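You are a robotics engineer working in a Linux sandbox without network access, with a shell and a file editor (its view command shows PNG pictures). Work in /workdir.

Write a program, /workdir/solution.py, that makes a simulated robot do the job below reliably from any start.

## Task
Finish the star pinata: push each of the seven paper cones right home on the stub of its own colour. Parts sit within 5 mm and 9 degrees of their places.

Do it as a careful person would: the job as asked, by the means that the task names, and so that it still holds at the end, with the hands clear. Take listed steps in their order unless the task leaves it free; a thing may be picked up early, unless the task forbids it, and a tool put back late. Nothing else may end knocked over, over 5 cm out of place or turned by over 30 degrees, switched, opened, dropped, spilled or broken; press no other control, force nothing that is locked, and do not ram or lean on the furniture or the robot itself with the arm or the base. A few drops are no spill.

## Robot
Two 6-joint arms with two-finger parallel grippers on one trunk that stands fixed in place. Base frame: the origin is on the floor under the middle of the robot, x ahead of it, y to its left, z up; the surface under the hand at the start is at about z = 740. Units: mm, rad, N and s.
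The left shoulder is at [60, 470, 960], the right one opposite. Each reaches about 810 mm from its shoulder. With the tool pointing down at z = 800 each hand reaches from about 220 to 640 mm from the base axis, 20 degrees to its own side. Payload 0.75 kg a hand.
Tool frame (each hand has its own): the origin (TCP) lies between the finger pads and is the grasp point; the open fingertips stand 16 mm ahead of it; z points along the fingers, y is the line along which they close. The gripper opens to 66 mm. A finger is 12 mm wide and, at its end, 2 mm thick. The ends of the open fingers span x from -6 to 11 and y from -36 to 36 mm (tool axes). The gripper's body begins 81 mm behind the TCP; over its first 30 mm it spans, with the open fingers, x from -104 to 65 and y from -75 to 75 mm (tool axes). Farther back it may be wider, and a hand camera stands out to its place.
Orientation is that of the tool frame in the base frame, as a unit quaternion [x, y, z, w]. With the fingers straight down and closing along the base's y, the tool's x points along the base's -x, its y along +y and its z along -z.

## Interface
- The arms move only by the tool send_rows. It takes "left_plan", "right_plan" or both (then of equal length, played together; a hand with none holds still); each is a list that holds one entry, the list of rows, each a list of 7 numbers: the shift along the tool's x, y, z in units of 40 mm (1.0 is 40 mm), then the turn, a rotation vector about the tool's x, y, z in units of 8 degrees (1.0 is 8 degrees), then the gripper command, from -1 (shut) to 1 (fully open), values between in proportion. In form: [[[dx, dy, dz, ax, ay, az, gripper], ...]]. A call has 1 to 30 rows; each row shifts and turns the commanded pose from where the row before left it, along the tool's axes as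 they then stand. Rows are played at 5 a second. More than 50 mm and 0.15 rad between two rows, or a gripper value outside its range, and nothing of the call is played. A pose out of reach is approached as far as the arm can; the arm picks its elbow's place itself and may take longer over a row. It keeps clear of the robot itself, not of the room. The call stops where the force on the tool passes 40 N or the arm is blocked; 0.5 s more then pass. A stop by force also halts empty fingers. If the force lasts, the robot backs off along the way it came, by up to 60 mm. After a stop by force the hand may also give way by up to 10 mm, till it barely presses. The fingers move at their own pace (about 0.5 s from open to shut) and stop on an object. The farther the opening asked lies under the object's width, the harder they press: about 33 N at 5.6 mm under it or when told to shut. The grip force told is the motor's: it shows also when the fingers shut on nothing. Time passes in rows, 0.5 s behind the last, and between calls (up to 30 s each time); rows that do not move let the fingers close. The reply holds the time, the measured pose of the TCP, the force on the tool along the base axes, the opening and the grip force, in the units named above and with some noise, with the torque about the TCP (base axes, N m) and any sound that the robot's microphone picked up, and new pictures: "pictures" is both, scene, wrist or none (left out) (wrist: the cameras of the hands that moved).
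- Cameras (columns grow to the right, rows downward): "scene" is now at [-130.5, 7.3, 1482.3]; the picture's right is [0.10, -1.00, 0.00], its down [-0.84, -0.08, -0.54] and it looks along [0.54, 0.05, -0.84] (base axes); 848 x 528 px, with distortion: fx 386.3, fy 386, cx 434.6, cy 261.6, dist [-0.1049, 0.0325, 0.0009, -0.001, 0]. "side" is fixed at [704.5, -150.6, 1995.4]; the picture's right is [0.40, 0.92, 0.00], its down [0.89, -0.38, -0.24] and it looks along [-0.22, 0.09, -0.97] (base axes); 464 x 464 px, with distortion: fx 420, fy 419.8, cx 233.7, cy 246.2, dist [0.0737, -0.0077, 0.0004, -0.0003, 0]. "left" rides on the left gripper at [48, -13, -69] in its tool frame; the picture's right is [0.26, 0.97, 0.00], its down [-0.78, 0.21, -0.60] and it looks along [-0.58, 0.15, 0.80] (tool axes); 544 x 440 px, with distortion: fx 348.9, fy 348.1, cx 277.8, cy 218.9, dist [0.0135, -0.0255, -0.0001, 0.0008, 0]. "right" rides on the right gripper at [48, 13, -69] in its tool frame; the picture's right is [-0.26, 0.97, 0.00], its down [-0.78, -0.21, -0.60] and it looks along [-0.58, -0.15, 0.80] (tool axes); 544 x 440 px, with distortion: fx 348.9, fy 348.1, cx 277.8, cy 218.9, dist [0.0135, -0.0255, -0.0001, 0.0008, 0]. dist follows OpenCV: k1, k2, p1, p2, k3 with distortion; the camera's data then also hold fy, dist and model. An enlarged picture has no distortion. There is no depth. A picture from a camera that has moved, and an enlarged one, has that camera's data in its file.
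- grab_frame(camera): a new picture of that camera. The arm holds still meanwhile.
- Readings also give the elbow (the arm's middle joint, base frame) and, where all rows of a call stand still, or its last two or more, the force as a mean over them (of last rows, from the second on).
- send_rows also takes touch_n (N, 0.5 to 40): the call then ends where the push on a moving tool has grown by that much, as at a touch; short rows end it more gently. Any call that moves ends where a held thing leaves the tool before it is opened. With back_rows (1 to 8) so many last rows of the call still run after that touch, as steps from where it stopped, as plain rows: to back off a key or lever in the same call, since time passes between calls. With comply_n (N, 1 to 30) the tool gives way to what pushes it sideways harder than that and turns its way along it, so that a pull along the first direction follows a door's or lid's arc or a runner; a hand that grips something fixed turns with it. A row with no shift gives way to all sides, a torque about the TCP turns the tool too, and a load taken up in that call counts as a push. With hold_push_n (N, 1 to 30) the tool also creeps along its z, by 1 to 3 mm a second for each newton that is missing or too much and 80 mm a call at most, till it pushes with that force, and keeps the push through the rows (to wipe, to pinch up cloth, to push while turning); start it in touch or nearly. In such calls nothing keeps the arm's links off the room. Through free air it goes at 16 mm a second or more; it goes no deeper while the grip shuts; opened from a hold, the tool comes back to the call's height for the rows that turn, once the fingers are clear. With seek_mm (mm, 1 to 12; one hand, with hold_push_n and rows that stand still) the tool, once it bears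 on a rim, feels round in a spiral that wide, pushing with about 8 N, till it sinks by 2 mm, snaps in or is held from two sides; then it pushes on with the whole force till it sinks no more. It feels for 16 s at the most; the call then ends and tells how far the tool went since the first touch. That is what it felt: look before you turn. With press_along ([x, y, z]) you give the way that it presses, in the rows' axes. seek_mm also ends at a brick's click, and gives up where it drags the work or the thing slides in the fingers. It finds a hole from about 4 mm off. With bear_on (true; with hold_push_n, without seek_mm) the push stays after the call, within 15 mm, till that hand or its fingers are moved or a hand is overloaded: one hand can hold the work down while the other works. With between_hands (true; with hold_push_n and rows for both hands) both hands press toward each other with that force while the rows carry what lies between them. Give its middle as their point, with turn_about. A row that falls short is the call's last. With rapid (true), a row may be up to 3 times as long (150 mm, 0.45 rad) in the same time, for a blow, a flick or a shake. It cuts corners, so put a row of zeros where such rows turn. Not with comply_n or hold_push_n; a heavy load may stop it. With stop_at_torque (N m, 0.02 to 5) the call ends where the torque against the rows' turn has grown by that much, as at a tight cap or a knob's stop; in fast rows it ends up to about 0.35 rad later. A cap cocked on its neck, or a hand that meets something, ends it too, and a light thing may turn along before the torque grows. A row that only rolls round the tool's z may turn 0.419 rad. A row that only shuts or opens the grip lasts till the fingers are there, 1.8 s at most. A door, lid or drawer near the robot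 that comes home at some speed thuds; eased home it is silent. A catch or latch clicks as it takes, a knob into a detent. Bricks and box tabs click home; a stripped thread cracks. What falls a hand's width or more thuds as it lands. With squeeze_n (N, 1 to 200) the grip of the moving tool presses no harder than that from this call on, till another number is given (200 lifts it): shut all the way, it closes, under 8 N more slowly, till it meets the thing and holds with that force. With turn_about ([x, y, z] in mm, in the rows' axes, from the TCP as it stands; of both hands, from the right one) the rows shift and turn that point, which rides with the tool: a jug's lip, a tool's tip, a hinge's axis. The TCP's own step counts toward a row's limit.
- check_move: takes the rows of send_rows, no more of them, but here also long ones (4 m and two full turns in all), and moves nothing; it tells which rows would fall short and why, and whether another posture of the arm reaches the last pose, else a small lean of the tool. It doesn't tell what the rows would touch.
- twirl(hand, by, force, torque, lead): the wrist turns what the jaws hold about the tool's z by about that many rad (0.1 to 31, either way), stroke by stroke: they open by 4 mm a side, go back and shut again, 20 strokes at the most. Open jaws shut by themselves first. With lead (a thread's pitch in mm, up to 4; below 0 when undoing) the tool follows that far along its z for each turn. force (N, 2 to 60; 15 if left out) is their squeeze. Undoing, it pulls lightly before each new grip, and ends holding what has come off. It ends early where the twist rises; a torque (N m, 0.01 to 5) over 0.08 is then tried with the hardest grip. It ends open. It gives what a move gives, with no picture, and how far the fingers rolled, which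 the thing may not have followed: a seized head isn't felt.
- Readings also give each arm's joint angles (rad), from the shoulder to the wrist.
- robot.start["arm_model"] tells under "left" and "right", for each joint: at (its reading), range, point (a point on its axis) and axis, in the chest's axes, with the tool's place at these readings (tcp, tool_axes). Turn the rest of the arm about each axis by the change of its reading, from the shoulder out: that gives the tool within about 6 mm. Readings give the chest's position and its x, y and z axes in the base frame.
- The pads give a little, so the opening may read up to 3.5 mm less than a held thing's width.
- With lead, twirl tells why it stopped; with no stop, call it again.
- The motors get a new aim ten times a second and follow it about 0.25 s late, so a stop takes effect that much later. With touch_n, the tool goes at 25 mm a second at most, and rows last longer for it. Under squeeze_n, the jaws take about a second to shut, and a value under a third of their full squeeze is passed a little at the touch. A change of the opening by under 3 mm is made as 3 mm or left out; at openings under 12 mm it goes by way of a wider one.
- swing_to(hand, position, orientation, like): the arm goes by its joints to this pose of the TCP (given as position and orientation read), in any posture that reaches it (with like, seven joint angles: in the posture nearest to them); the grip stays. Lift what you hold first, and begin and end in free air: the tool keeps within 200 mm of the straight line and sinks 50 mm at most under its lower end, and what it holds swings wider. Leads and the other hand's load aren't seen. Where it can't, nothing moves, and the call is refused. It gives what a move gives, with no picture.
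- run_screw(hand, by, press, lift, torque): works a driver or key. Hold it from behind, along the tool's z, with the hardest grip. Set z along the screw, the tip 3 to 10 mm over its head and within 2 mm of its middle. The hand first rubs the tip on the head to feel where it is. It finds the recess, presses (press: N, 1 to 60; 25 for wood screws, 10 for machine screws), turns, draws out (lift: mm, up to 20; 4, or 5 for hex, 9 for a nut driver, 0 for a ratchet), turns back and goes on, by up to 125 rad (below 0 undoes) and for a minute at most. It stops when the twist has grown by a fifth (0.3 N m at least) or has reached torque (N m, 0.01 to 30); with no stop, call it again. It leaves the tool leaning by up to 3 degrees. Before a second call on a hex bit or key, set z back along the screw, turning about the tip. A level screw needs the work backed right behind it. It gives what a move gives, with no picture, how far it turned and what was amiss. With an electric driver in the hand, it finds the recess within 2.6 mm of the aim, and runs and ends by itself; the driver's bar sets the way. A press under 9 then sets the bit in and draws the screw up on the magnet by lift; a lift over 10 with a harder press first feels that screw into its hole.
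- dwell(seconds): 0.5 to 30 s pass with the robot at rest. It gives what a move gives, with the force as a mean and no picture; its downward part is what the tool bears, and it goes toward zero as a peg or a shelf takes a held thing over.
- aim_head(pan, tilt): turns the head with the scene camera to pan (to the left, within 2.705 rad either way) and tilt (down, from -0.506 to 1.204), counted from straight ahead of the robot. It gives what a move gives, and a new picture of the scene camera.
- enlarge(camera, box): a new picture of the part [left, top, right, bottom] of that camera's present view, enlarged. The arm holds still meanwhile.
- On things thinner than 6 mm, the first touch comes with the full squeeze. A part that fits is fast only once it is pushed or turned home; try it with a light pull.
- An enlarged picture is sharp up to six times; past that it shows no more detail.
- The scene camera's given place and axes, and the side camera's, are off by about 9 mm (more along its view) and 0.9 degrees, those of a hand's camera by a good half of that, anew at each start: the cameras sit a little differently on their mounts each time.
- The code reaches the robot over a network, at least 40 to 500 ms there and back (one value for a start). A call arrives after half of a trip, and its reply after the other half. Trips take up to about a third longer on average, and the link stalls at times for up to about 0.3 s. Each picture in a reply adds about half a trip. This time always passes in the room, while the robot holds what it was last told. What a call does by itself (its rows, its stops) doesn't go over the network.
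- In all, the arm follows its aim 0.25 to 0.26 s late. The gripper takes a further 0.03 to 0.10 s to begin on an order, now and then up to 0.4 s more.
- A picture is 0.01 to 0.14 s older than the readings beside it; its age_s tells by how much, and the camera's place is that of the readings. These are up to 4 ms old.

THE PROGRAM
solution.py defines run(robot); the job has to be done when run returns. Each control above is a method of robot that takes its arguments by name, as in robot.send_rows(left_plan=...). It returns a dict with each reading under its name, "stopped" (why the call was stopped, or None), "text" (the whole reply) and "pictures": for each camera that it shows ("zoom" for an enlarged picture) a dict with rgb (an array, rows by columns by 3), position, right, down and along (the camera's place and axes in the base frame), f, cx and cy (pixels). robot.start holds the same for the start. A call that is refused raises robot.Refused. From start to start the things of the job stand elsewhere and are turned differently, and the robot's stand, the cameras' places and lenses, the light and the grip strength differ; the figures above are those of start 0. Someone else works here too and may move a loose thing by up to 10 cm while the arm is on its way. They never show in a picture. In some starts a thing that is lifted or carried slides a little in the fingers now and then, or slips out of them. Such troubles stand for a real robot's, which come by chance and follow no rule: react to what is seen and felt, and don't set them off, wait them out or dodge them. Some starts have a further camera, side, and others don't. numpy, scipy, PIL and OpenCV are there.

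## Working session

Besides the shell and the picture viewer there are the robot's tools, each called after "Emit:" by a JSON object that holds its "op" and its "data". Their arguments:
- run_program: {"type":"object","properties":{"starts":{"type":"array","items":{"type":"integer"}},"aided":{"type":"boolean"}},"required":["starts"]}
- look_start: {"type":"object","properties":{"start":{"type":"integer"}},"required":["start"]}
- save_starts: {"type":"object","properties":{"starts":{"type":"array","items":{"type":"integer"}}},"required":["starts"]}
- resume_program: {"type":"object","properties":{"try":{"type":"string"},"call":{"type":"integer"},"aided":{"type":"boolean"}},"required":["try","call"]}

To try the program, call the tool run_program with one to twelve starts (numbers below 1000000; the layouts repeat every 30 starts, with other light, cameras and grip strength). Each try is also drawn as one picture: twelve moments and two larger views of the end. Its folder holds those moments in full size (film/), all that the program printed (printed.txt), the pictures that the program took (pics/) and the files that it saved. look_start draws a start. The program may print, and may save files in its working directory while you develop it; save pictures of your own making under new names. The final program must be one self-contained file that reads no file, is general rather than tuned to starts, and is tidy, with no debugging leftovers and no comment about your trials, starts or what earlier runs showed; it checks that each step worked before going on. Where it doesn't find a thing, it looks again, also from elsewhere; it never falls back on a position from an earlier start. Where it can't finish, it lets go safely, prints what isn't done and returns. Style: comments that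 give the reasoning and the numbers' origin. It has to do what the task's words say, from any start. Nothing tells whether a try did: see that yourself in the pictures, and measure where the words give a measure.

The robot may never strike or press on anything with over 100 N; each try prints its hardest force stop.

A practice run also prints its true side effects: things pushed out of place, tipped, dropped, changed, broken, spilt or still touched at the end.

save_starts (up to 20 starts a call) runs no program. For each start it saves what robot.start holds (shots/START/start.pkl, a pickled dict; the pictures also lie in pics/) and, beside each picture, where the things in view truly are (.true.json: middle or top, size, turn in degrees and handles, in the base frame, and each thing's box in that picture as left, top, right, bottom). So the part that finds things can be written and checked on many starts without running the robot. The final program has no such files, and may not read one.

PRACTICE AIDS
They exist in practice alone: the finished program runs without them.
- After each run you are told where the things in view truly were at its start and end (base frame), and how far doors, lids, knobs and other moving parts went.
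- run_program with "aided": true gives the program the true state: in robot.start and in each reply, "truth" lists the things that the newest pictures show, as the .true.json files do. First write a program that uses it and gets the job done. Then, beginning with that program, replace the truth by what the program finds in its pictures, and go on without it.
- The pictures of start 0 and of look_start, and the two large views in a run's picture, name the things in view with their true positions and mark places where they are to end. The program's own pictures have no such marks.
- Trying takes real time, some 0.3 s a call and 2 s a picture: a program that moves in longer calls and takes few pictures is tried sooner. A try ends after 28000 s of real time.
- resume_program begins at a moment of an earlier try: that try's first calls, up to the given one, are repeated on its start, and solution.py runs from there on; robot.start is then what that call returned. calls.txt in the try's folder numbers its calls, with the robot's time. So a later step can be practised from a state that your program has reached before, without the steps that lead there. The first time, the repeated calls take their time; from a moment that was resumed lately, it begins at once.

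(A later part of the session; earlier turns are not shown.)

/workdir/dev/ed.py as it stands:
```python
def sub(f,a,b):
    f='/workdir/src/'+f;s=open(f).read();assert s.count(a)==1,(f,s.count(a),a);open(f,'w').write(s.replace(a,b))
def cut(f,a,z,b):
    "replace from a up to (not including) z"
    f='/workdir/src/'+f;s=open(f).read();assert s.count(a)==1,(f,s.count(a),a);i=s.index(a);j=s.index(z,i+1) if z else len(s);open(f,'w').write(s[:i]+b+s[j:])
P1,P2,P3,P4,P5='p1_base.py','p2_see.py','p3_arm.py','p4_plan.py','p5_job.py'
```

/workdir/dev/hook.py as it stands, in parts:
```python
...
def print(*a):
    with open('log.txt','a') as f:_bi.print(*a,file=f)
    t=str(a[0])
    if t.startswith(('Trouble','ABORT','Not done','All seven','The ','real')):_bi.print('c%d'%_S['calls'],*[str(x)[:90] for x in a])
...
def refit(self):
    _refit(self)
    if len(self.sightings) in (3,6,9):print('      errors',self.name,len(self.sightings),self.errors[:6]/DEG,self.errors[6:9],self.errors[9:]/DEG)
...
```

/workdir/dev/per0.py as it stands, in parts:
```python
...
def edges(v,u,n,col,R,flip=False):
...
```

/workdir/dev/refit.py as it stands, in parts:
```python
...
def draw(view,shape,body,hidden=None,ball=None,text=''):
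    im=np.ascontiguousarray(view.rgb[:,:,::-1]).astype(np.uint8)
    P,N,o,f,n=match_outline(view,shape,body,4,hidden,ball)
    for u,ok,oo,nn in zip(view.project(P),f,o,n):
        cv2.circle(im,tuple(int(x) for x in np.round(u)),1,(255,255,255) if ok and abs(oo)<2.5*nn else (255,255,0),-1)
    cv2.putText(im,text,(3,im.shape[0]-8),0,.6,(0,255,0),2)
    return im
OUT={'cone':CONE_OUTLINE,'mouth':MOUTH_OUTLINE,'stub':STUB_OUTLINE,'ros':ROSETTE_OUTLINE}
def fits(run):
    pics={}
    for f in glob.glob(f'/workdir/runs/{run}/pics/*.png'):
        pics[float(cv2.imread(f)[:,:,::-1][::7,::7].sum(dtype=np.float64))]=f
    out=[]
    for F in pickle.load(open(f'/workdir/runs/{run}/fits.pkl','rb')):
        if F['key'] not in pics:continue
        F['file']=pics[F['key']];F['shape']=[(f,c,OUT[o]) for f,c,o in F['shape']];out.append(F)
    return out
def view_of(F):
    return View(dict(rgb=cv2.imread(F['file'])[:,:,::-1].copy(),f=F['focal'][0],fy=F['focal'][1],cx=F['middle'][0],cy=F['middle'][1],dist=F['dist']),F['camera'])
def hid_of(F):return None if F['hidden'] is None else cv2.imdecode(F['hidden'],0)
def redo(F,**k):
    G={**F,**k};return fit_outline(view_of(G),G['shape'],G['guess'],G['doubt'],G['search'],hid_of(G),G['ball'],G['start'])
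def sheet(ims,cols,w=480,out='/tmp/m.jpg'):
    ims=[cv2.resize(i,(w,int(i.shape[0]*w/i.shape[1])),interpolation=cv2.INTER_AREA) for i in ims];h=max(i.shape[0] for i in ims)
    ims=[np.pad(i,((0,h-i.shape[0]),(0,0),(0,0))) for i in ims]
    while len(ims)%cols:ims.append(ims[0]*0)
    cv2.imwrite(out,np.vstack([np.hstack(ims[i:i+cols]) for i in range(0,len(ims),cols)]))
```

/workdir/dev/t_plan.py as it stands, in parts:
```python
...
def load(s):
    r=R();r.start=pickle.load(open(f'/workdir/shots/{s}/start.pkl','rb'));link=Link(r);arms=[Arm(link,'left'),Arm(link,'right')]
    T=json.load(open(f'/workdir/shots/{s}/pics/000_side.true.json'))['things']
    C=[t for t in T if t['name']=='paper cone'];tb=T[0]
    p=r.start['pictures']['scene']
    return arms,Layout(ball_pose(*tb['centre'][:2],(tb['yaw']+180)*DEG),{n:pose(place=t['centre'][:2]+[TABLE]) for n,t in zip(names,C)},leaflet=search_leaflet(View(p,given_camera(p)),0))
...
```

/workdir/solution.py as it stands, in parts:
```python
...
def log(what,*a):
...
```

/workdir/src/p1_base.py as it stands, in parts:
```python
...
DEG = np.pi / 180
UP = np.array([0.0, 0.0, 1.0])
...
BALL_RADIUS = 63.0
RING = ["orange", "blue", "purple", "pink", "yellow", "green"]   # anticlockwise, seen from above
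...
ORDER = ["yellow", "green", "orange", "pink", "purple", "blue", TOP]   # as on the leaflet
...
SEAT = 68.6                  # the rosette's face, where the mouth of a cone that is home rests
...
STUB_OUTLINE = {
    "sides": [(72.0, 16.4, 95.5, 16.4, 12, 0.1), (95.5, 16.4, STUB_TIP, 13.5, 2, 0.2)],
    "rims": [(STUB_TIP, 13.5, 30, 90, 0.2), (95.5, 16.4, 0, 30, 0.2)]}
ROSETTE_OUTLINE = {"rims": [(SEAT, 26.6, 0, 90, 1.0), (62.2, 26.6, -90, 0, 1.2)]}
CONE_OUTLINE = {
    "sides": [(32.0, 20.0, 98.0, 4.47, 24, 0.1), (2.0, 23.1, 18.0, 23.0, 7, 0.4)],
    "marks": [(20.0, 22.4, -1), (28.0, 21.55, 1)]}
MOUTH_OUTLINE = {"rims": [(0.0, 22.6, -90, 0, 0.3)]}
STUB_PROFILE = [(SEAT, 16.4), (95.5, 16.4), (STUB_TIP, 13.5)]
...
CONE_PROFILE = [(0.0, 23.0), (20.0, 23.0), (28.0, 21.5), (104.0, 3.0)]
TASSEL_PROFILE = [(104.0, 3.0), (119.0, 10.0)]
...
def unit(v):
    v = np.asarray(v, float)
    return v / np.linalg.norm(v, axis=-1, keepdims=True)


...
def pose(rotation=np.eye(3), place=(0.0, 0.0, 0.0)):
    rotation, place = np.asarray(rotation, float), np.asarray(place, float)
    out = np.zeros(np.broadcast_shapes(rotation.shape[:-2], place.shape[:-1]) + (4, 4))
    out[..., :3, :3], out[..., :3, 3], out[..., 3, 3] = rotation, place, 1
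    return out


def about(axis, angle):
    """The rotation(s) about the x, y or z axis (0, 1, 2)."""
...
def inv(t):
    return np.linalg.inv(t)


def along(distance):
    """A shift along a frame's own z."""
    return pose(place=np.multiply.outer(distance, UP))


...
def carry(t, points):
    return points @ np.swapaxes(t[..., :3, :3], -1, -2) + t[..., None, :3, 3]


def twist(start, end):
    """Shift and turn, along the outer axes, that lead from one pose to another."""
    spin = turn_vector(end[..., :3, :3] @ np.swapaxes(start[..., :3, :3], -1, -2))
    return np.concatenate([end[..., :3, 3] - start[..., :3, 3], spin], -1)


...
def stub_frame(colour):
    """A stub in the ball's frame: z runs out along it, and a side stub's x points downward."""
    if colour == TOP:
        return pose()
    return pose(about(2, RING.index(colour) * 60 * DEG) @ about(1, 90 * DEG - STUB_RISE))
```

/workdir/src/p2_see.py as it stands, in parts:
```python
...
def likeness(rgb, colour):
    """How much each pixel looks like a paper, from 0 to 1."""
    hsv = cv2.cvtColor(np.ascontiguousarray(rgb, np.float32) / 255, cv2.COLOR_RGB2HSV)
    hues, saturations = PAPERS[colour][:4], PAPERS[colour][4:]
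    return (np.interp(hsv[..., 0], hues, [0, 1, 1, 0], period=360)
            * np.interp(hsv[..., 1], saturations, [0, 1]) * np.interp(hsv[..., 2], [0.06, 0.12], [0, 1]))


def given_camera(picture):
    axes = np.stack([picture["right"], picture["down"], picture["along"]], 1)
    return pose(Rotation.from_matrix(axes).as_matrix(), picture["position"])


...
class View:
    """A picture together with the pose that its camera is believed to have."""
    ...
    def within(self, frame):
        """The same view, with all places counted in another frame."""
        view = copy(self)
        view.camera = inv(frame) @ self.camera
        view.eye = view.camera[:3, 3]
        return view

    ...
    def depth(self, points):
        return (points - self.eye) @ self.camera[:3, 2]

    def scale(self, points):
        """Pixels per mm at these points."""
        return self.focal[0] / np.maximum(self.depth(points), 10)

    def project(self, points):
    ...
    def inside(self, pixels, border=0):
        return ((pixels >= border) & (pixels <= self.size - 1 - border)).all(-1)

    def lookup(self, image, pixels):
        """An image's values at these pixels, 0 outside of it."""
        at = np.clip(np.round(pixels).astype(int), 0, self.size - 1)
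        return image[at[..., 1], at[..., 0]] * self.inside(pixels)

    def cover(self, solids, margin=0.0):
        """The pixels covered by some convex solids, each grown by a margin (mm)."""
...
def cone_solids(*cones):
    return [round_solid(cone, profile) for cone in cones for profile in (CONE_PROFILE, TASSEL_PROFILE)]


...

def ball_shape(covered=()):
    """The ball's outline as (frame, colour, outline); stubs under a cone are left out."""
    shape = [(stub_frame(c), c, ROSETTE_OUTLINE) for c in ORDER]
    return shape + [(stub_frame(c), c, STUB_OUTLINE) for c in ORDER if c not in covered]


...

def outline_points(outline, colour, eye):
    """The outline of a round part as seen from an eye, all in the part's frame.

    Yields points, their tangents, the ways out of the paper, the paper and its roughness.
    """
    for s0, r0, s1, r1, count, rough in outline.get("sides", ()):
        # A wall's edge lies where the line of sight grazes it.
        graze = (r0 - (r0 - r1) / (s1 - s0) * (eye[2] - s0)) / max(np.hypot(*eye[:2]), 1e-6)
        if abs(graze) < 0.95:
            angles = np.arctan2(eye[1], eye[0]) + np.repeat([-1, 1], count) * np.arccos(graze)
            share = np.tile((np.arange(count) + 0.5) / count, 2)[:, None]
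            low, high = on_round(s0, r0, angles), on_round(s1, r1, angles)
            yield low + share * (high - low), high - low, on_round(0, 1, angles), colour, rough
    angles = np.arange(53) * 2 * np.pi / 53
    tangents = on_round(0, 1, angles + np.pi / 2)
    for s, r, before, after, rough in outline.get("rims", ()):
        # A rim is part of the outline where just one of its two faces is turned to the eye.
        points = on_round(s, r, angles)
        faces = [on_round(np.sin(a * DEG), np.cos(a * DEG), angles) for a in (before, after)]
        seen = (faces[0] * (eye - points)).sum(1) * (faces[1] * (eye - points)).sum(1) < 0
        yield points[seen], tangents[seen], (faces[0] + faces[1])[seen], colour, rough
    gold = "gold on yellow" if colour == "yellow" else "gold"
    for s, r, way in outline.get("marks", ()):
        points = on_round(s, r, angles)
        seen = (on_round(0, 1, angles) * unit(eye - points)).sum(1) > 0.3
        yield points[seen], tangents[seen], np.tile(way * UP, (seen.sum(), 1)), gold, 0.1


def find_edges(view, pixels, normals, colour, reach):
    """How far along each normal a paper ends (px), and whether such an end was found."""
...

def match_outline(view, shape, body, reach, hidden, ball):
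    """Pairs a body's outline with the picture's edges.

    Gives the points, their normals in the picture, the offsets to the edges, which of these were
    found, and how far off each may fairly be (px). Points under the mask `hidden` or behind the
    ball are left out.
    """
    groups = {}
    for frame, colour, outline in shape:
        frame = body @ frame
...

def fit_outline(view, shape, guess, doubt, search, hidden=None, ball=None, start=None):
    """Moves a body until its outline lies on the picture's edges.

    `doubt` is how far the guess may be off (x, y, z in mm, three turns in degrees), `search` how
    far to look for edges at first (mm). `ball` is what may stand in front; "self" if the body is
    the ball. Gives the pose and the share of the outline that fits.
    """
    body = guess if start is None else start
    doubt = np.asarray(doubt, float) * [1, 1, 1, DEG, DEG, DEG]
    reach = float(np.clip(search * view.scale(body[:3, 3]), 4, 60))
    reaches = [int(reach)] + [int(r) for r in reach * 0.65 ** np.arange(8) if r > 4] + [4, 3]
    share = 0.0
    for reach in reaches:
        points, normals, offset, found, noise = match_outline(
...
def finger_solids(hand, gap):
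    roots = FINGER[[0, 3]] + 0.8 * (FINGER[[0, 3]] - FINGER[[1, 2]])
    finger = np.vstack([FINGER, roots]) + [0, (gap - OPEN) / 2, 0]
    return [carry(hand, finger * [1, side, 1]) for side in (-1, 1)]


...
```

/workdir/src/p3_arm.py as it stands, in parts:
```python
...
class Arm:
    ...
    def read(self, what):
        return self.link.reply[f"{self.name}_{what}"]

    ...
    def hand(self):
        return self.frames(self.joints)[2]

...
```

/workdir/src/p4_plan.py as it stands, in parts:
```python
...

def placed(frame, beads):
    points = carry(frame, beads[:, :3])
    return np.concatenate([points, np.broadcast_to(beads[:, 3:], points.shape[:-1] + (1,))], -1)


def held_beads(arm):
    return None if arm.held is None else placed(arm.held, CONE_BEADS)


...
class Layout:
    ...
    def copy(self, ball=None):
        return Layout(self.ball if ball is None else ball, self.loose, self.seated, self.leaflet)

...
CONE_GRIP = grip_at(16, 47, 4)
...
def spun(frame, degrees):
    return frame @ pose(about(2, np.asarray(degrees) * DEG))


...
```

View /tmp/m.jpg

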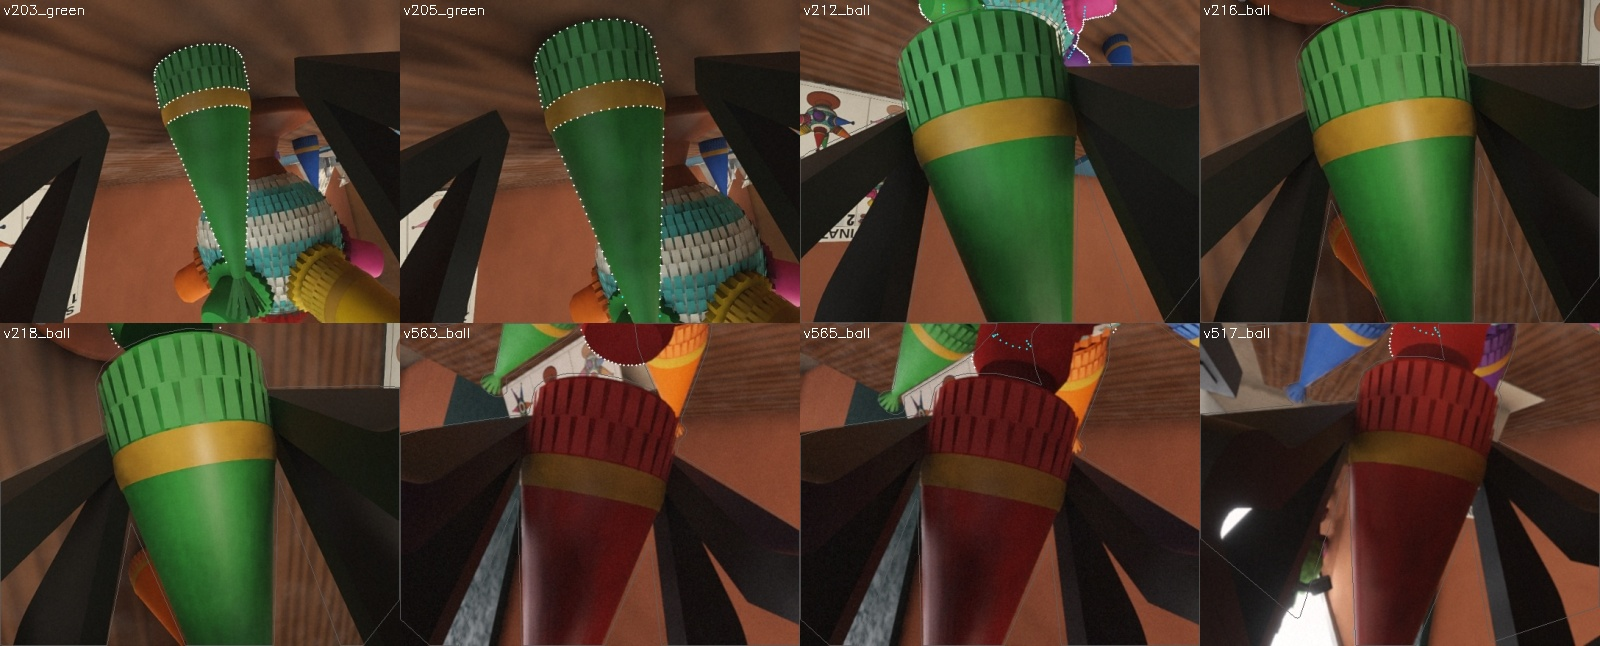

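```bash
cd /workdir && cp -r src /tmp/src_021
python3 - <<'E'
exec(open('dev/ed.py').read())
sub(P1,'''MOUTH_OUTLINE =''','''# A cone on the ball sits loosely, so it tells the ball's pose only roughly.
POINT_OUTLINE = {"sides": [(32.0, 20.0, 98.0, 4.47, 5, 1.2), (2.0, 23.1, 18.0, 23.0, 2, 1.2)]}
MOUTH_OUTLINE =''')
cut(P2,'def ball_shape(covered=()):','def outline_points','''def beads_along(profile):
    """A round part as a string of beads: rows of x, y, z and radius."""
    places = np.arange(profile[0][0] + 8, profile[-1][0], 7)
    return np.c_[np.outer(places, UP), np.interp(places, *np.transpose(profile)) + 1]


def placed(frame, beads):
    points = carry(frame, beads[:, :3])
    return np.concatenate([points, np.broadcast_to(beads[:, 3:], points.shape[:-1] + (1,))], -1)


def star_screen(seated, spare=None):
    """The ball, its stubs and its cones as beads that may stand in front of something."""
    return np.vstack([[0, 0, 0, BALL_RADIUS]] + [
        placed(stub_frame(c) @ seated[c], beads_along(CONE_PROFILE + TASSEL_PROFILE[1:]))
        if c in seated else placed(stub_frame(c), beads_along(STUB_PROFILE[:2]))
        for c in ORDER if c != spare])


def ball_shape(seated, with_cones):
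    """A shape is a list of round parts, each as its frame, colour, outline and screen."""
    shape, whole = [], star_screen(seated)
    for colour in ORDER:
        frame, screen = stub_frame(colour), star_screen(seated, colour)
        shape.append((frame, colour, ROSETTE_OUTLINE, whole))
        if colour not in seated:
            shape.append((frame, colour, STUB_OUTLINE, screen))
        elif with_cones:
            shape.append((frame @ seated[colour], colour, POINT_OUTLINE, screen))
    return shape


def cone_shape(colour, on_stub=False, screen=np.zeros((0, 4))):
    """A cone's mouth does not show against a stub of the same paper."""
    outlines = [CONE_OUTLINE] if on_stub else [CONE_OUTLINE, MOUTH_OUTLINE]
    return [(pose(), colour, outline, screen) for outline in outlines]


def in_sight(eye, points, screen):
    """Which points an eye sees past the beads of a screen."""
    to_beads = screen[:, :3] - points[:, None]
    ahead = (to_beads * unit(eye - points)[:, None]).sum(2)
    return ((ahead < 0) | ((to_beads ** 2).sum(2) - ahead ** 2 > screen[:, 3] ** 2)).all(1)


''')
cut(P2,'def match_outline','def fit_outline','''def visible_outline(view, shape, body, hidden):
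    """The outline of a body where the mask `hidden` leaves it free, paper by paper.

    Yields the paper, the points, their normals in the picture and their roughness (px).
    """
    own, groups = view.within(body), {}
    for frame, colour, outline, screen in shape:
        eye = view.within(body @ frame).eye
        for points, tangents, outward, paper, rough in outline_points(outline, colour, eye):
            points = carry(frame, points)
            group = np.c_[points, tangents @ frame[:3, :3].T, outward @ frame[:3, :3].T]
            groups.setdefault((paper, rough), []).append(group[in_sight(own.eye, points, screen)])
    for (paper, rough), group in groups.items():
        group = np.vstack(group)
        pixels = own.project(group[:, :3])
        keep = own.inside(pixels, 5) & (own.depth(group[:, :3]) > 20)
        if hidden is not None:
            keep &= own.lookup(hidden, pixels) == 0
        if keep.any():
            (points, tangents, outward), pixels = np.split(group[keep], 3, 1), pixels[keep]
            normals = unit((own.project(points + 0.01 * tangents) - pixels)[:, ::-1] * [-1, 1] + 1e-12)
            normals[((own.project(points + 0.01 * outward) - pixels) * normals).sum(1) < 0] *= -1
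            yield paper, carry(body, points), normals, rough * own.scale(points)


def match_outline(view, shape, body, reach, hidden):
    """Pairs a body's outline with the picture's edges.

    Gives the points, their normals in the picture, the offsets to the edges, which of these were
    found, and how far off each may fairly be (px).
    """
    out = [np.zeros((0, 8))]
    for paper, points, normals, rough in visible_outline(view, shape, body, hidden):
        offset, found = find_edges(view, view.project(points), normals, paper,
                                   max(reach, int(2 * rough.mean())))
        out.append(np.c_[points, normals, offset, found, np.hypot(0.6, rough)])
    out = np.vstack(out)
    return out[:, :3], out[:, 3:5], out[:, 5], out[:, 6] > 0, out[:, 7]


''')
sub(P2,'def fit_outline(view, shape, guess, doubt, search, hidden=None, ball=None, start=None):','def fit_outline(view, shape, guess, doubt, search, hidden=None, start=None):')
sub(P2,'''    far to look for edges at first (mm). `ball` is what may stand in front; "self" if the body is
    the ball. Gives the pose and the share of the outline that fits.''','''    far to look for edges at first (mm). Gives the pose and the share of the outline that fits.''')
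sub(P2,'''match_outline(
            view, shape, body, reach, hidden, body if isinstance(ball, str) else ball)''','match_outline(view, shape, body, reach, hidden)')
cut(P4,'def placed(frame, beads):','def held_beads','')
E
cat > /tmp/vant.py <<'E'
exec(''.join(open(f'/workdir/src/{p}').read() for p in ('p1_base.py','p2_see.py','p3_arm.py','p4_plan.py')))
np.set_printoptions(precision=1,suppress=True,linewidth=200)
pic=dict(rgb=np.zeros((440,544,3)),f=348.9,cx=277.8,cy=218.9)
M=given_camera(dict(right=[-.26,.97,0],down=[-.78,-.21,-.6],along=[-.58,-.15,.8],position=[48,13,-69]))
def err(colour,seated,off,shift,spin):
    seat=spun(stub_frame(colour)@along(SEAT),spin);hand=seat@pose(place=off)@CONE_GRIP
    v=View(pic,hand@M@pose(place=shift));hid=v.cover(finger_solids(hand,42)+cone_solids(seat@pose(place=off)),1)
    H=np.diag(np.array([4,4,4,2*DEG,2*DEG,3*DEG])**-2.);n=0;tip=(seat@along(28))[:3,3]
    for paper,P,N,r in visible_outline(v,ball_shape(seated,True),pose(),hid):
        moves=np.concatenate([np.broadcast_to(np.eye(3)[:,None],(3,)+P.shape),np.cross(np.eye(3)[:,None],P-tip)/100])
        S=((v.project(P+.01*moves)-v.project(P))*N).sum(2).T*[100,100,100,1e4,1e4,1e4]
        H+=(S.T*(.25/(.36+r**2)))@S;n+=len(P)
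    C=np.linalg.inv(H);return np.sqrt(np.trace(C[:3,:3])),np.sqrt(np.trace(C[3:,3:]))/DEG,n
droop=along(SEAT+2)@pose(about(1,3*DEG))
cases=[('blue',{},0),('blue',{c:droop for c in RING if c!='blue'},0),('blue',{c:droop for c in RING if c!='blue'},40),('blue',{c:droop for c in RING if c!='blue'},-40),('red',{c:droop for c in RING},0),('red',{c:droop for c in RING},30)]
for off in [(0,0,0),(0,0,20),(0,0,45),(0,0,60),(-30,0,55),(-30,30,50),(-30,-30,50),(-45,45,55),(-45,-45,55),(-45,60,45),(-45,-60,45),(-60,0,70),(-60,50,65),(-60,-50,65),(-60,-60,50),(-60,60,50),(-90,60,70),(-90,-60,70)]:
    print(off,end=' ')
    for shift in ([0,0,0],[0,4,14]):
        R=np.array([err(c,s,off,shift,sp) for c,s,sp in cases]);print('|',R[:,0],R[:,1].max().round(1),int(R[:,2].min()),end=' ')
    print()
E
python3 /tmp/vant.py
```

```text
(0, 0, 0) | [1.1 1.4 1.6 1.7 1.2 1.2] 2.0 56 | [2.2 2.2 2.1 2.3 1.7 1.8] 2.7 30 
(0, 0, 20) | [1.2 1.3 1.2 1.2 1.  1. ] 2.3 44 | [1.6 1.7 1.5 1.6 1.3 1.3] 2.5 25 
(0, 0, 45) | [0.7 0.7 0.7 0.7 0.7 0.6] 2.3 31 | [2.1 2.1 1.8 1.4 1.8 1.5] 4.0 7 
(0, 0, 60) | [1.5 1.5 1.4 1.3 1.2 1.2] 3.4 34 | [3.8 3.8 3.8 3.2 3.7 2.7] 4.0 13 
(-30, 0, 55) | [0.9 1.1 1.  1.  1.  1. ] 1.9 55 | [2.4 2.6 2.3 2.2 2.1 2. ] 2.9 14 
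(-30, 30, 50) | [1.  1.  1.  0.9 0.8 0.9] 1.9 66 | [1.6 1.6 1.7 1.5 1.3 1.5] 1.9 42 
(-30, -30, 50) | [0.8 0.8 0.8 0.8 0.8 0.7] 1.8 56 | [1.4 1.5 1.8 1.5 1.5 1.2] 2.5 25 
(-45, 45, 55) | [0.9 0.9 1.  0.9 0.8 0.9] 1.5 104 | [2.9 2.9 2.4 2.5 1.6 2.5] 2.1 44 
(-45, -45, 55) | [0.8 0.8 0.9 0.9 0.8 0.7] 1.7 70 | [1.4 1.4 1.7 1.6 1.5 1.1] 2.6 39 
(-45, 60, 45) | [0.5 0.9 1.  1.  0.9 0.9] 1.5 107 | [1.3 1.3 1.4 1.5 1.4 1.4] 2.0 61 
(-45, -60, 45) | [0.7 0.8 0.8 0.8 0.7 0.7] 1.7 75 | [0.8 0.9 0.9 0.9 0.9 0.8] 2.7 56 
(-60, 0, 70) | [1.3 1.4 1.4 1.4 1.3 1.2] 1.9 63 | [2.2 2.4 2.3 2.3 2.1 2. ] 2.5 23 
(-60, 50, 65) | [0.8 1.  1.1 1.1 0.9 1. ] 1.4 105 | [2.6 2.6 2.1 2.3 1.6 2.5] 2.1 49 
(-60, -50, 65) | [0.9 1.  1.  1.1 0.9 0.8] 1.6 73 | [1.4 1.5 1.7 1.7 1.6 1.1] 2.5 45 
(-60, -60, 50) | [0.8 0.9 0.9 0.9 0.8 0.7] 1.6 84 | [0.9 0.9 0.9 0.9 0.9 0.8] 3.0 55 
(-60, 60, 50) | [0.5 1.2 1.2 1.2 1.  1.1] 1.6 106 | [0.9 1.6 1.8 1.8 1.5 1.4] 2.4 58 
(-90, 60, 70) | [0.6 1.4 1.5 1.3 1.1 1.2] 1.6 106 | [1.  2.3 2.5 2.2 1.8 2. ] 2.3 59 
(-90, -60, 70) | [1.  1.1 1.2 1.2 1.1 1. ] 1.7 93 | [1.1 1.2 1.2 1.2 1.2 1. ] 2.4 61 
```

```bash
cd /workdir && cat > /tmp/red.py <<'E'
import re
exec(open('/workdir/dev/refit.py').read())
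droop=along(SEAT+2)@pose(about(1,3.5*DEG))
for s in (1,4,5,6,8,9,14,17,21,26):
    run=f'021_start{s}';Fs=fits(run);last=-99
    for l in open(f'runs/{run}/printed.txt'):
        m=re.match(r'c(\d+) t\d+ push (\w+) \[(.*?)\] \[(.*?)\] lag.*true \[(.*?)\] (\d+)',l)
        if not m:continue
        c=int(m[1]);first=c-last>16;last=c
        if not first or m[2]!='red':continue
        tr=np.array(m[5].split(),float)
        calls=sorted({F['call'] for F in Fs if F['who']=='see_ball' and F['call']<=c})[-3:]
        ball=None;txt=''
        for k,cc in enumerate(calls):
            B=[F for F in Fs if F['call']==cc and F['who']=='see_ball'];H=max((F for F in Fs if F['call']==cc and F['who']!='see_ball'),key=lambda F:F['out'][1])
            v=view_of(B[0]);cone=B[0]['camera']@inv(H['camera'])@H['out'][0]
            hid=v.cover(cone_solids(cone),1);hid[170:]=1
            guess=B[0]['guess'] if ball is None else ball;ball=guess
            d=[4,4,4,3,3,3] if k==0 else [2,2,2,1.5,1.5,1.5]
            for search in (6,3):ball,share=fit_outline(v,ball_shape({c:droop for c in RING},True),guess,d,search,hid,ball)
            txt+=f'{share:.2f} {twist(guess,ball)[3:]/DEG} '
        def rel(b):
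            r=inv(b)@cone;return f"{(r@along(60.5))[:3,3]-[0,0,60.5+SEAT]} {np.arccos(r[2,2])/DEG:.1f}"
        print(s,c,'true',tr,m[6],'old',rel(B[-1]['out'][0]),'new',rel(ball),'held',f"{H['out'][1]:.2f}",txt)
E
python3 /tmp/red.py
```

```text
1 550 true [-5.3 -0.7 29.4] 3 old [ 0.8  0.1 28.6] 0.7 new [ 0.6  0.4 28.4] 0.6 held 0.84 0.95 [0.7 0.4 0.3] 0.98 [-0.   0.   0.1] 0.87 [-0.1 -0.1 -0.1] 
1 576 true [-4.5 -0.2 27.4] 2 old [ 0.2 -0.4 26.2] 1.0 new [ 0.9  0.4 25.8] 0.8 held 0.94 0.89 [ 0.4  0.8 -0.4] 0.82 [ 0.1 -0.4  0.1] 0.84 [ 0.1 -0.6  0. ] 
4 620 true [-4.5  5.  26.4] 4 old [ 0.8 -0.6 26.7] 0.1 new [-1.9  3.4 26.3] 3.5 held 0.98 1.00 [ 3.2  1.2 -0.1] 1.00 [ 0.5  0.1 -0.2] 0.88 [ 0.  -0.2  0. ] 
4 652 true [-2.9 -0.8 24.4] 3 old [ 0.3 -0.8 24. ] 0.7 new [ 2.8 -0.7 23.9] 0.5 held 0.89 0.83 [ 0.5  0.5 -0.1] 1.00 [-0.   0.1 -0.2] 0.70 [-0.3 -0.8 -0.1] 
5 677 true [-4.1  1.  27.4] 2 old [ 0.8 -1.  27.9] 0.2 new [ 0.  -0.4 27.4] 0.8 held 0.99 0.98 [0.2 0.7 0. ] 0.86 [ 0.  -0.4 -0.1] 0.75 [ 0.2 -0.  -0.1] 
5 704 true [-6.   8.1 35.4] 5 old [ 1.4 -0.6 35.8] 0.2 new [-1.4  3.9 34.5] 2.5 held 0.96 0.90 [2.9 0.9 1.1] 0.82 [ 0.5 -0.4 -0.3] 0.80 [-0.5 -0.3 -0.2] 
5 763 true [-4.1  1.  27.4] 2 old [ 0.5 -0.3 26.9] 0.1 new [-0.3 -0.1 26.4] 0.5 held 1.00 1.00 [ 0.3  0.5 -0.1] 0.91 [-0.1  0.2  0. ] 0.74 [ 0.  -0.2 -0.1] 
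6 588 true [-10.3  -0.7  27.4] 6 old [ 1.1  0.4 26.1] 2.8 new [-2.   0.3 25.2] 0.8 held 0.64 1.00 [ 1.4  2.5 -0.3] 0.86 [-0.1  0.2 -0.3] 0.79 [-0.2 -0.1 -0.2] 
8 500 true [-4.3  6.5 27.4] 5 old [ 3.9 -2.  23.1] 5.9 new [ 5.1 -0.1 23.2] 6.7 held 0.63 1.00 [0.7 0.1 0.8] 0.93 [ 0.2 -0.3  0.1] 0.72 [ 0.3 -0.7 -0.2] 
8 531 true [-0.9  1.1 26.4] 0 old [ 0.6 -0.1 27.1] 0.2 new [ 0.8 -0.  27. ] 0.7 held 0.81 0.98 [ 0.5 -0.5 -0.1] 0.90 [-0.4  0.2  0.2] 0.79 [-0.3  0.   0.1] 
9 649 true [-9.7 -1.5 32.4] 6 old [ 0.5 -0.9 31.2] 1.3 new [-2.2 -0.9 30.7] 1.0 held 0.69 1.00 [ 0.4  1.3 -0.5] 1.00 [0.2 0.1 0. ] 0.74 [-0.2  0.1  0.1] 
```

```bash
cd /workdir && python3 - <<'E'
s=open('dev/refit.py').read()
s=s.replace("match_outline(view,shape,body,4,hidden,ball)","match_outline(view,shape,body,4,hidden)")
s=s.replace("F['shape']=[(f,c,OUT[o]) for f,c,o in F['shape']]","F['shape']=[(p[0],p[1],OUT[p[2]],p[3] if len(p)>3 else np.zeros((0,4))) for p in F['shape']]")
s=s.replace("'ros':ROSETTE_OUTLINE}","'ros':ROSETTE_OUTLINE,'point':POINT_OUTLINE}").replace("hid_of(G),G['ball'],G['start']","hid_of(G),G['start']")
open('dev/refit.py','w').write(s)
E
cat > /tmp/h.py <<'E'
exec(open('/workdir/dev/refit.py').read())
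ims=[]
for s,c in ((1,550),(6,588),(9,649),(5,677),(8,500),(8,531)):
    H=max((F for F in fits(f'021_start{s}') if F['call']==c and F['who']!='see_ball'),key=lambda F:F['out'][1])
    v=view_of(H);im=draw(v,H['shape'],H['out'][0],text=f'{s} {c}');ims.append(cv2.resize((255*(im[:,130:450]/255.)**.6).astype(np.uint8),None,fx=1.6,fy=1.6))
sheet(ims,3,512)
E
python3 /tmp/h.py
```

```text
(no output)
```

View /tmp/m.jpg

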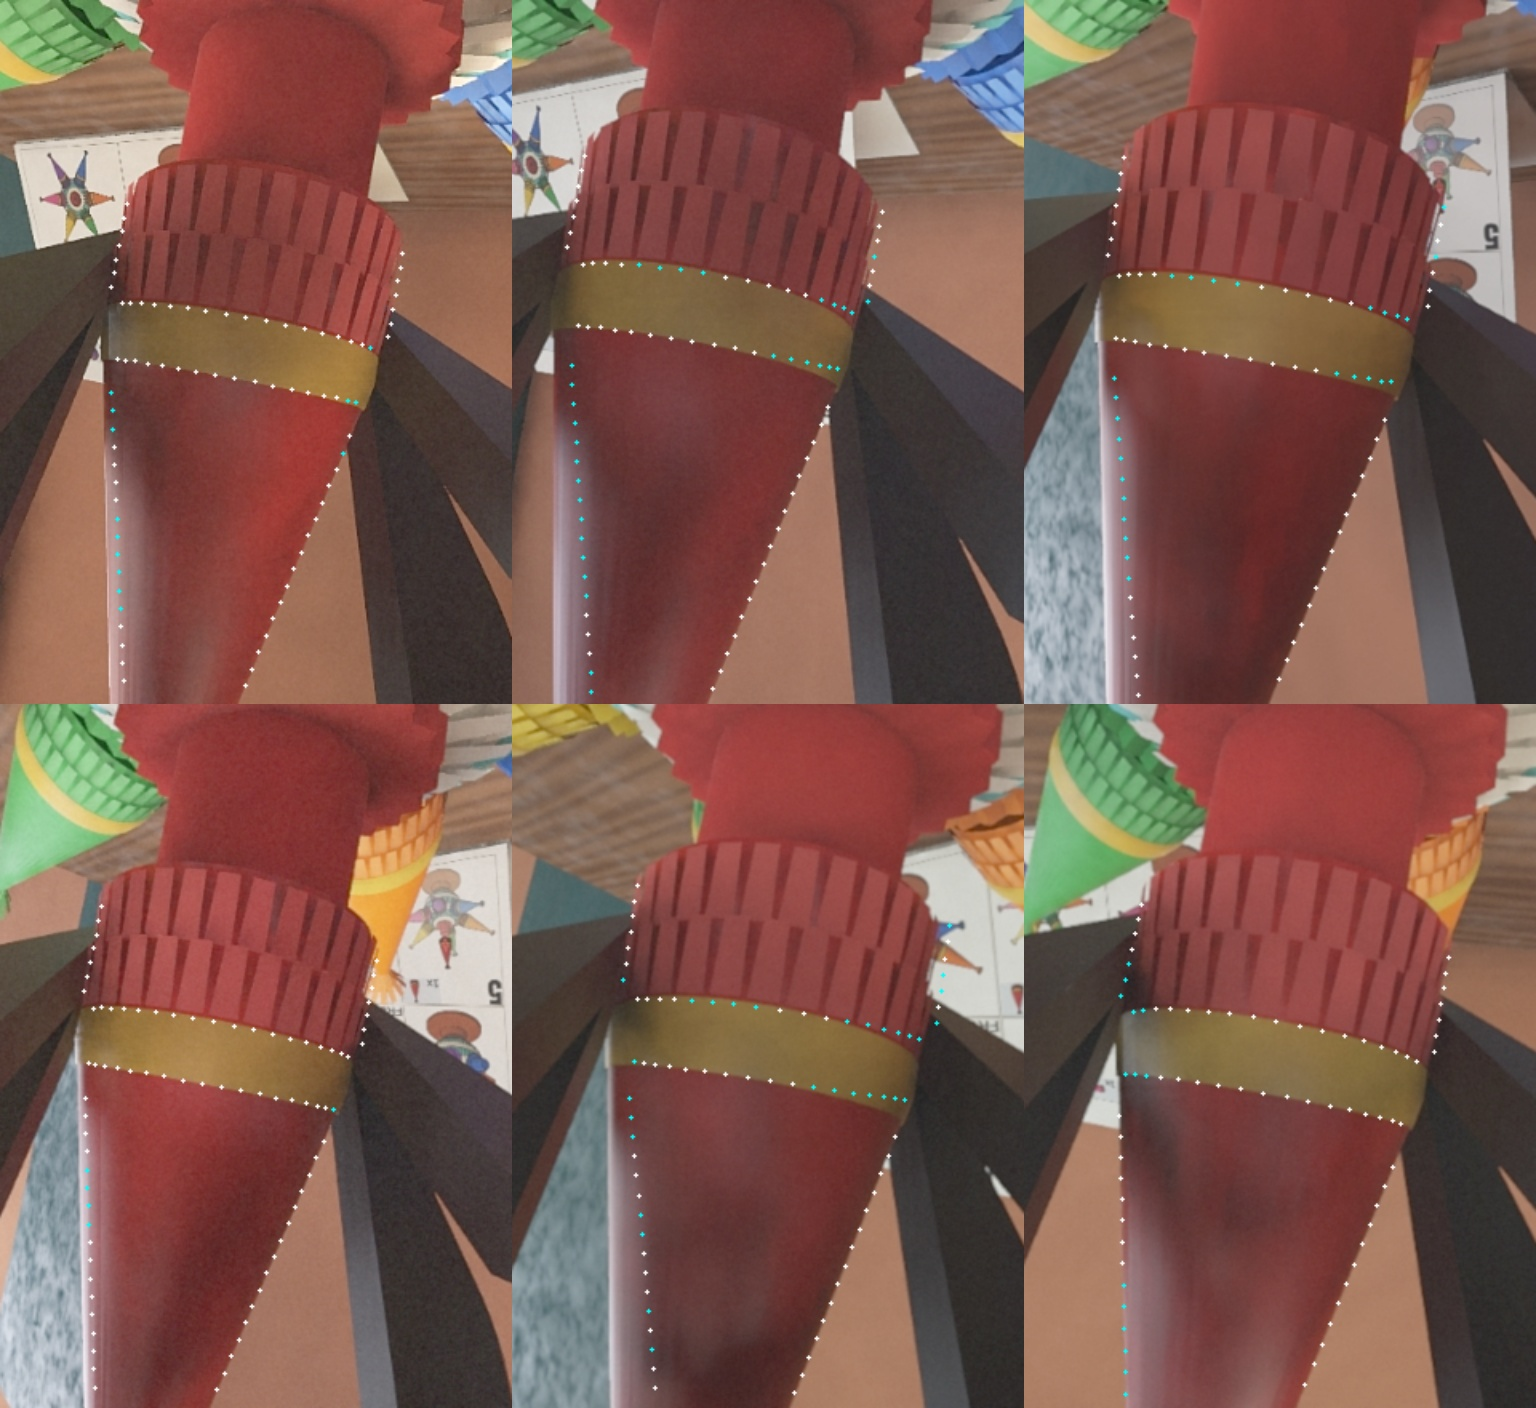

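```bash
cd /workdir && cat > dev/evh.py <<'E'
# held-cone fits: consistency of the plane between the fingers
import os;os.environ['OMP_NUM_THREADS']='1'
exec(open('/workdir/dev/refit.py').read())
cv2.setNumThreads(1)
from multiprocessing import Pool
M={'left':given_camera(dict(right=[.26,.97,0],down=[-.78,.21,-.6],along=[-.58,.15,.8],position=[48,-13,-69])),
   'right':given_camera(dict(right=[-.26,.97,0],down=[-.78,-.21,-.6],along=[-.58,-.15,.8],position=[48,13,-69]))}
def loadh(runs):
    fn='/tmp/held_%s.pkl'%'_'.join(sorted({r[:3] for r in runs}))
    if os.path.exists(fn):A=pickle.load(open(fn,'rb'))
    else:
        A=[]
        for r in runs:
            seen={}
            for F in fits(r):
                if F['doubt'][1]==1.5 and F['who']!='see_ball' and len(F['shape'])<3 and (F['call'] not in seen or F['out'][1]>seen[F['call']]['out'][1]):seen[F['call']]=F
            for k,F in enumerate(seen.values()):
                F['run']=r;F['arm']='left' if 'left' in F['file'] else 'right'
                if k%3==0 or F['out'][1]<.75 and k%2:A.append(F)
        pickle.dump(A,open(fn,'wb'))
    return A
def oneh(n):
    F=A[n];v=view_of(F);shape=cone_shape(F['shape'][0][1],len(F['shape'])==1)
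    return max((fit_outline(v,shape,F['guess'],F['doubt'],s) for s in (4,8,16)),key=lambda f:f[1])
def evh(name):
    with Pool(2) as p:R=p.map(oneh,range(len(A)),chunksize=4)
    T=np.array([M[F['arm']]@inv(F['camera'])@r[0]@along(16) for F,r in zip(A,R)]);y=T[:,1,3].copy();a=T[:,1,2]/DEG
    keys=np.array([F['run']+F['arm'] for F in A]);cols=np.array([F['shape'][0][1] for F in A]);sh=np.array([r[1] for r in R])
    for k in set(keys):y[keys==k]-=np.median(y[keys==k]);a[keys==k]-=np.median(a[keys==k])
    print(name,len(A),' | '.join(f"{c[:2]} sh{np.percentile(sh[cols==c],10):.2f} a{np.sqrt((a[cols==c]**2).mean()):.2f}/{np.abs(a[cols==c]).max():.1f} y{np.sqrt((y[cols==c]**2).mean()):.2f}" for c in ORDER))
    return R,a,sh
RUNS=[f'021_start{s}' for s in (1,4,5,6,8,9,10,14,17,21,26)]
E
cat > /tmp/e1.py <<'E'
exec(open('/workdir/dev/evh.py').read())
A=loadh(RUNS)
import time;t=time.time()
evh('old');print(time.time()-t)
def mk(k_ramp=1.0,fade=25,soft=2.5,w=0.7,hs=2.0):
  def find_edges(view, pixels, normals, colour, reach):
    inward=30
    steps = np.arange(-reach - inward, reach + 9.0)
    lines = pixels[:, None] + normals[:, None] * steps[:, None]
    sideways = normals[:, None, ::-1] * [-1.5, 1.5]
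    strips = sum(cv2.remap(view.rgb, (lines + k * sideways).astype(np.float32), None,
                           cv2.INTER_LINEAR, borderMode=cv2.BORDER_REPLICATE) for k in (-1, 0, 1)) / 3
    paper=cv2.blur(likeness(strips, colour),(5,1))
    tone = np.sqrt(strips)
    rise=np.roll(tone,-1,1)+np.roll(tone,-2,1)-np.roll(tone,1,1)-np.roll(tone,2,1)
    size=np.linalg.norm(rise,axis=2)
    step=np.maximum(size-k_ramp*np.minimum(np.roll(size,4,1),np.roll(size,-4,1)),0)
    step[:,:6]=0
    cost=np.cumsum(np.maximum(step-0.8,0)/6+1/fade,1)
    near=np.exp(np.maximum.accumulate(np.log(np.clip(2*paper,1e-6,1))+cost,1)-cost)
    i = np.arange(inward, 2 * reach + inward+1)
    inner,outer=paper[:,i-3],paper[:,i+3]
    hue=np.minimum(inner - outer, 0.4) + 0.2 * (inner - outer)
    sharp=cv2.dilate(step,np.ones((1,5)))[:,i]
    score = hue*(0.2+0.8*np.tanh(sharp/hs))+np.tanh(step[:,i] / soft) * (0.1+(w-.1)*near[:,i-3]) * (1 - 0.7 * outer)
    best = np.argmax(score - 0.12 * np.abs(steps[i]) / reach, 1)
    rows = np.arange(len(best))
    found = score[rows, best] > 0.16
    offset = steps[i[best]]
    for _ in range(2):
        at = np.clip(np.round(offset - steps[0]).astype(int), 10, len(steps) - 5)
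        window = strips[rows[:, None], at[:, None] + np.arange(-4, 5)]
        outer = window[:, -2:].mean(1, keepdims=True)
        contrast = window[:, :2].mean(1, keepdims=True) - outer
        power = (contrast ** 2).sum(2) + 1e-6
        mix = np.clip(((window[:, 2:7] - outer) * contrast).sum(2) / power, -0.1, 1.1)
        offset = steps[at] - 2.5 + mix.sum(1)
    found &= (power[:, 0] > 8 ** 2) & view.inside(pixels + normals * offset[:, None], 4)
    return offset, found
  return find_edges
if __name__=='__main__':
  find_edges=mk();R,a,sh=evh('new')
  o=np.argsort(-np.abs(a))[:8]
  sheet([(255*(draw(view_of(A[n]),A[n]['shape'],R[n][0],text=f"{A[n]['run'][9:]} {A[n]['call']} {a[n]:.1f} {sh[n]:.2f}")[:,100:470]/255.)**.6).astype(np.uint8) for n in o],4,370)
E
python3 /tmp/e1.py
```

```text
old 278 ye sh0.76 a0.57/1.4 y0.31 | gr sh0.93 a0.26/0.5 y0.26 | or sh0.92 a0.29/0.7 y0.29 | pi sh0.94 a0.21/0.7 y0.21 | pu sh0.51 a0.85/3.8 y0.53 | bl sh0.86 a0.33/0.8 y0.34 | re sh0.69 a1.26/3.9 y0.45
17.19619631767273
new 278 ye sh0.78 a0.54/1.4 y0.28 | gr sh0.95 a0.26/0.6 y0.23 | or sh0.92 a0.29/0.7 y0.29 | pi sh0.94 a0.20/0.6 y0.21 | pu sh0.66 a0.44/1.3 y0.46 | bl sh0.94 a0.32/0.8 y0.31 | re sh0.75 a1.08/3.8 y0.45
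```

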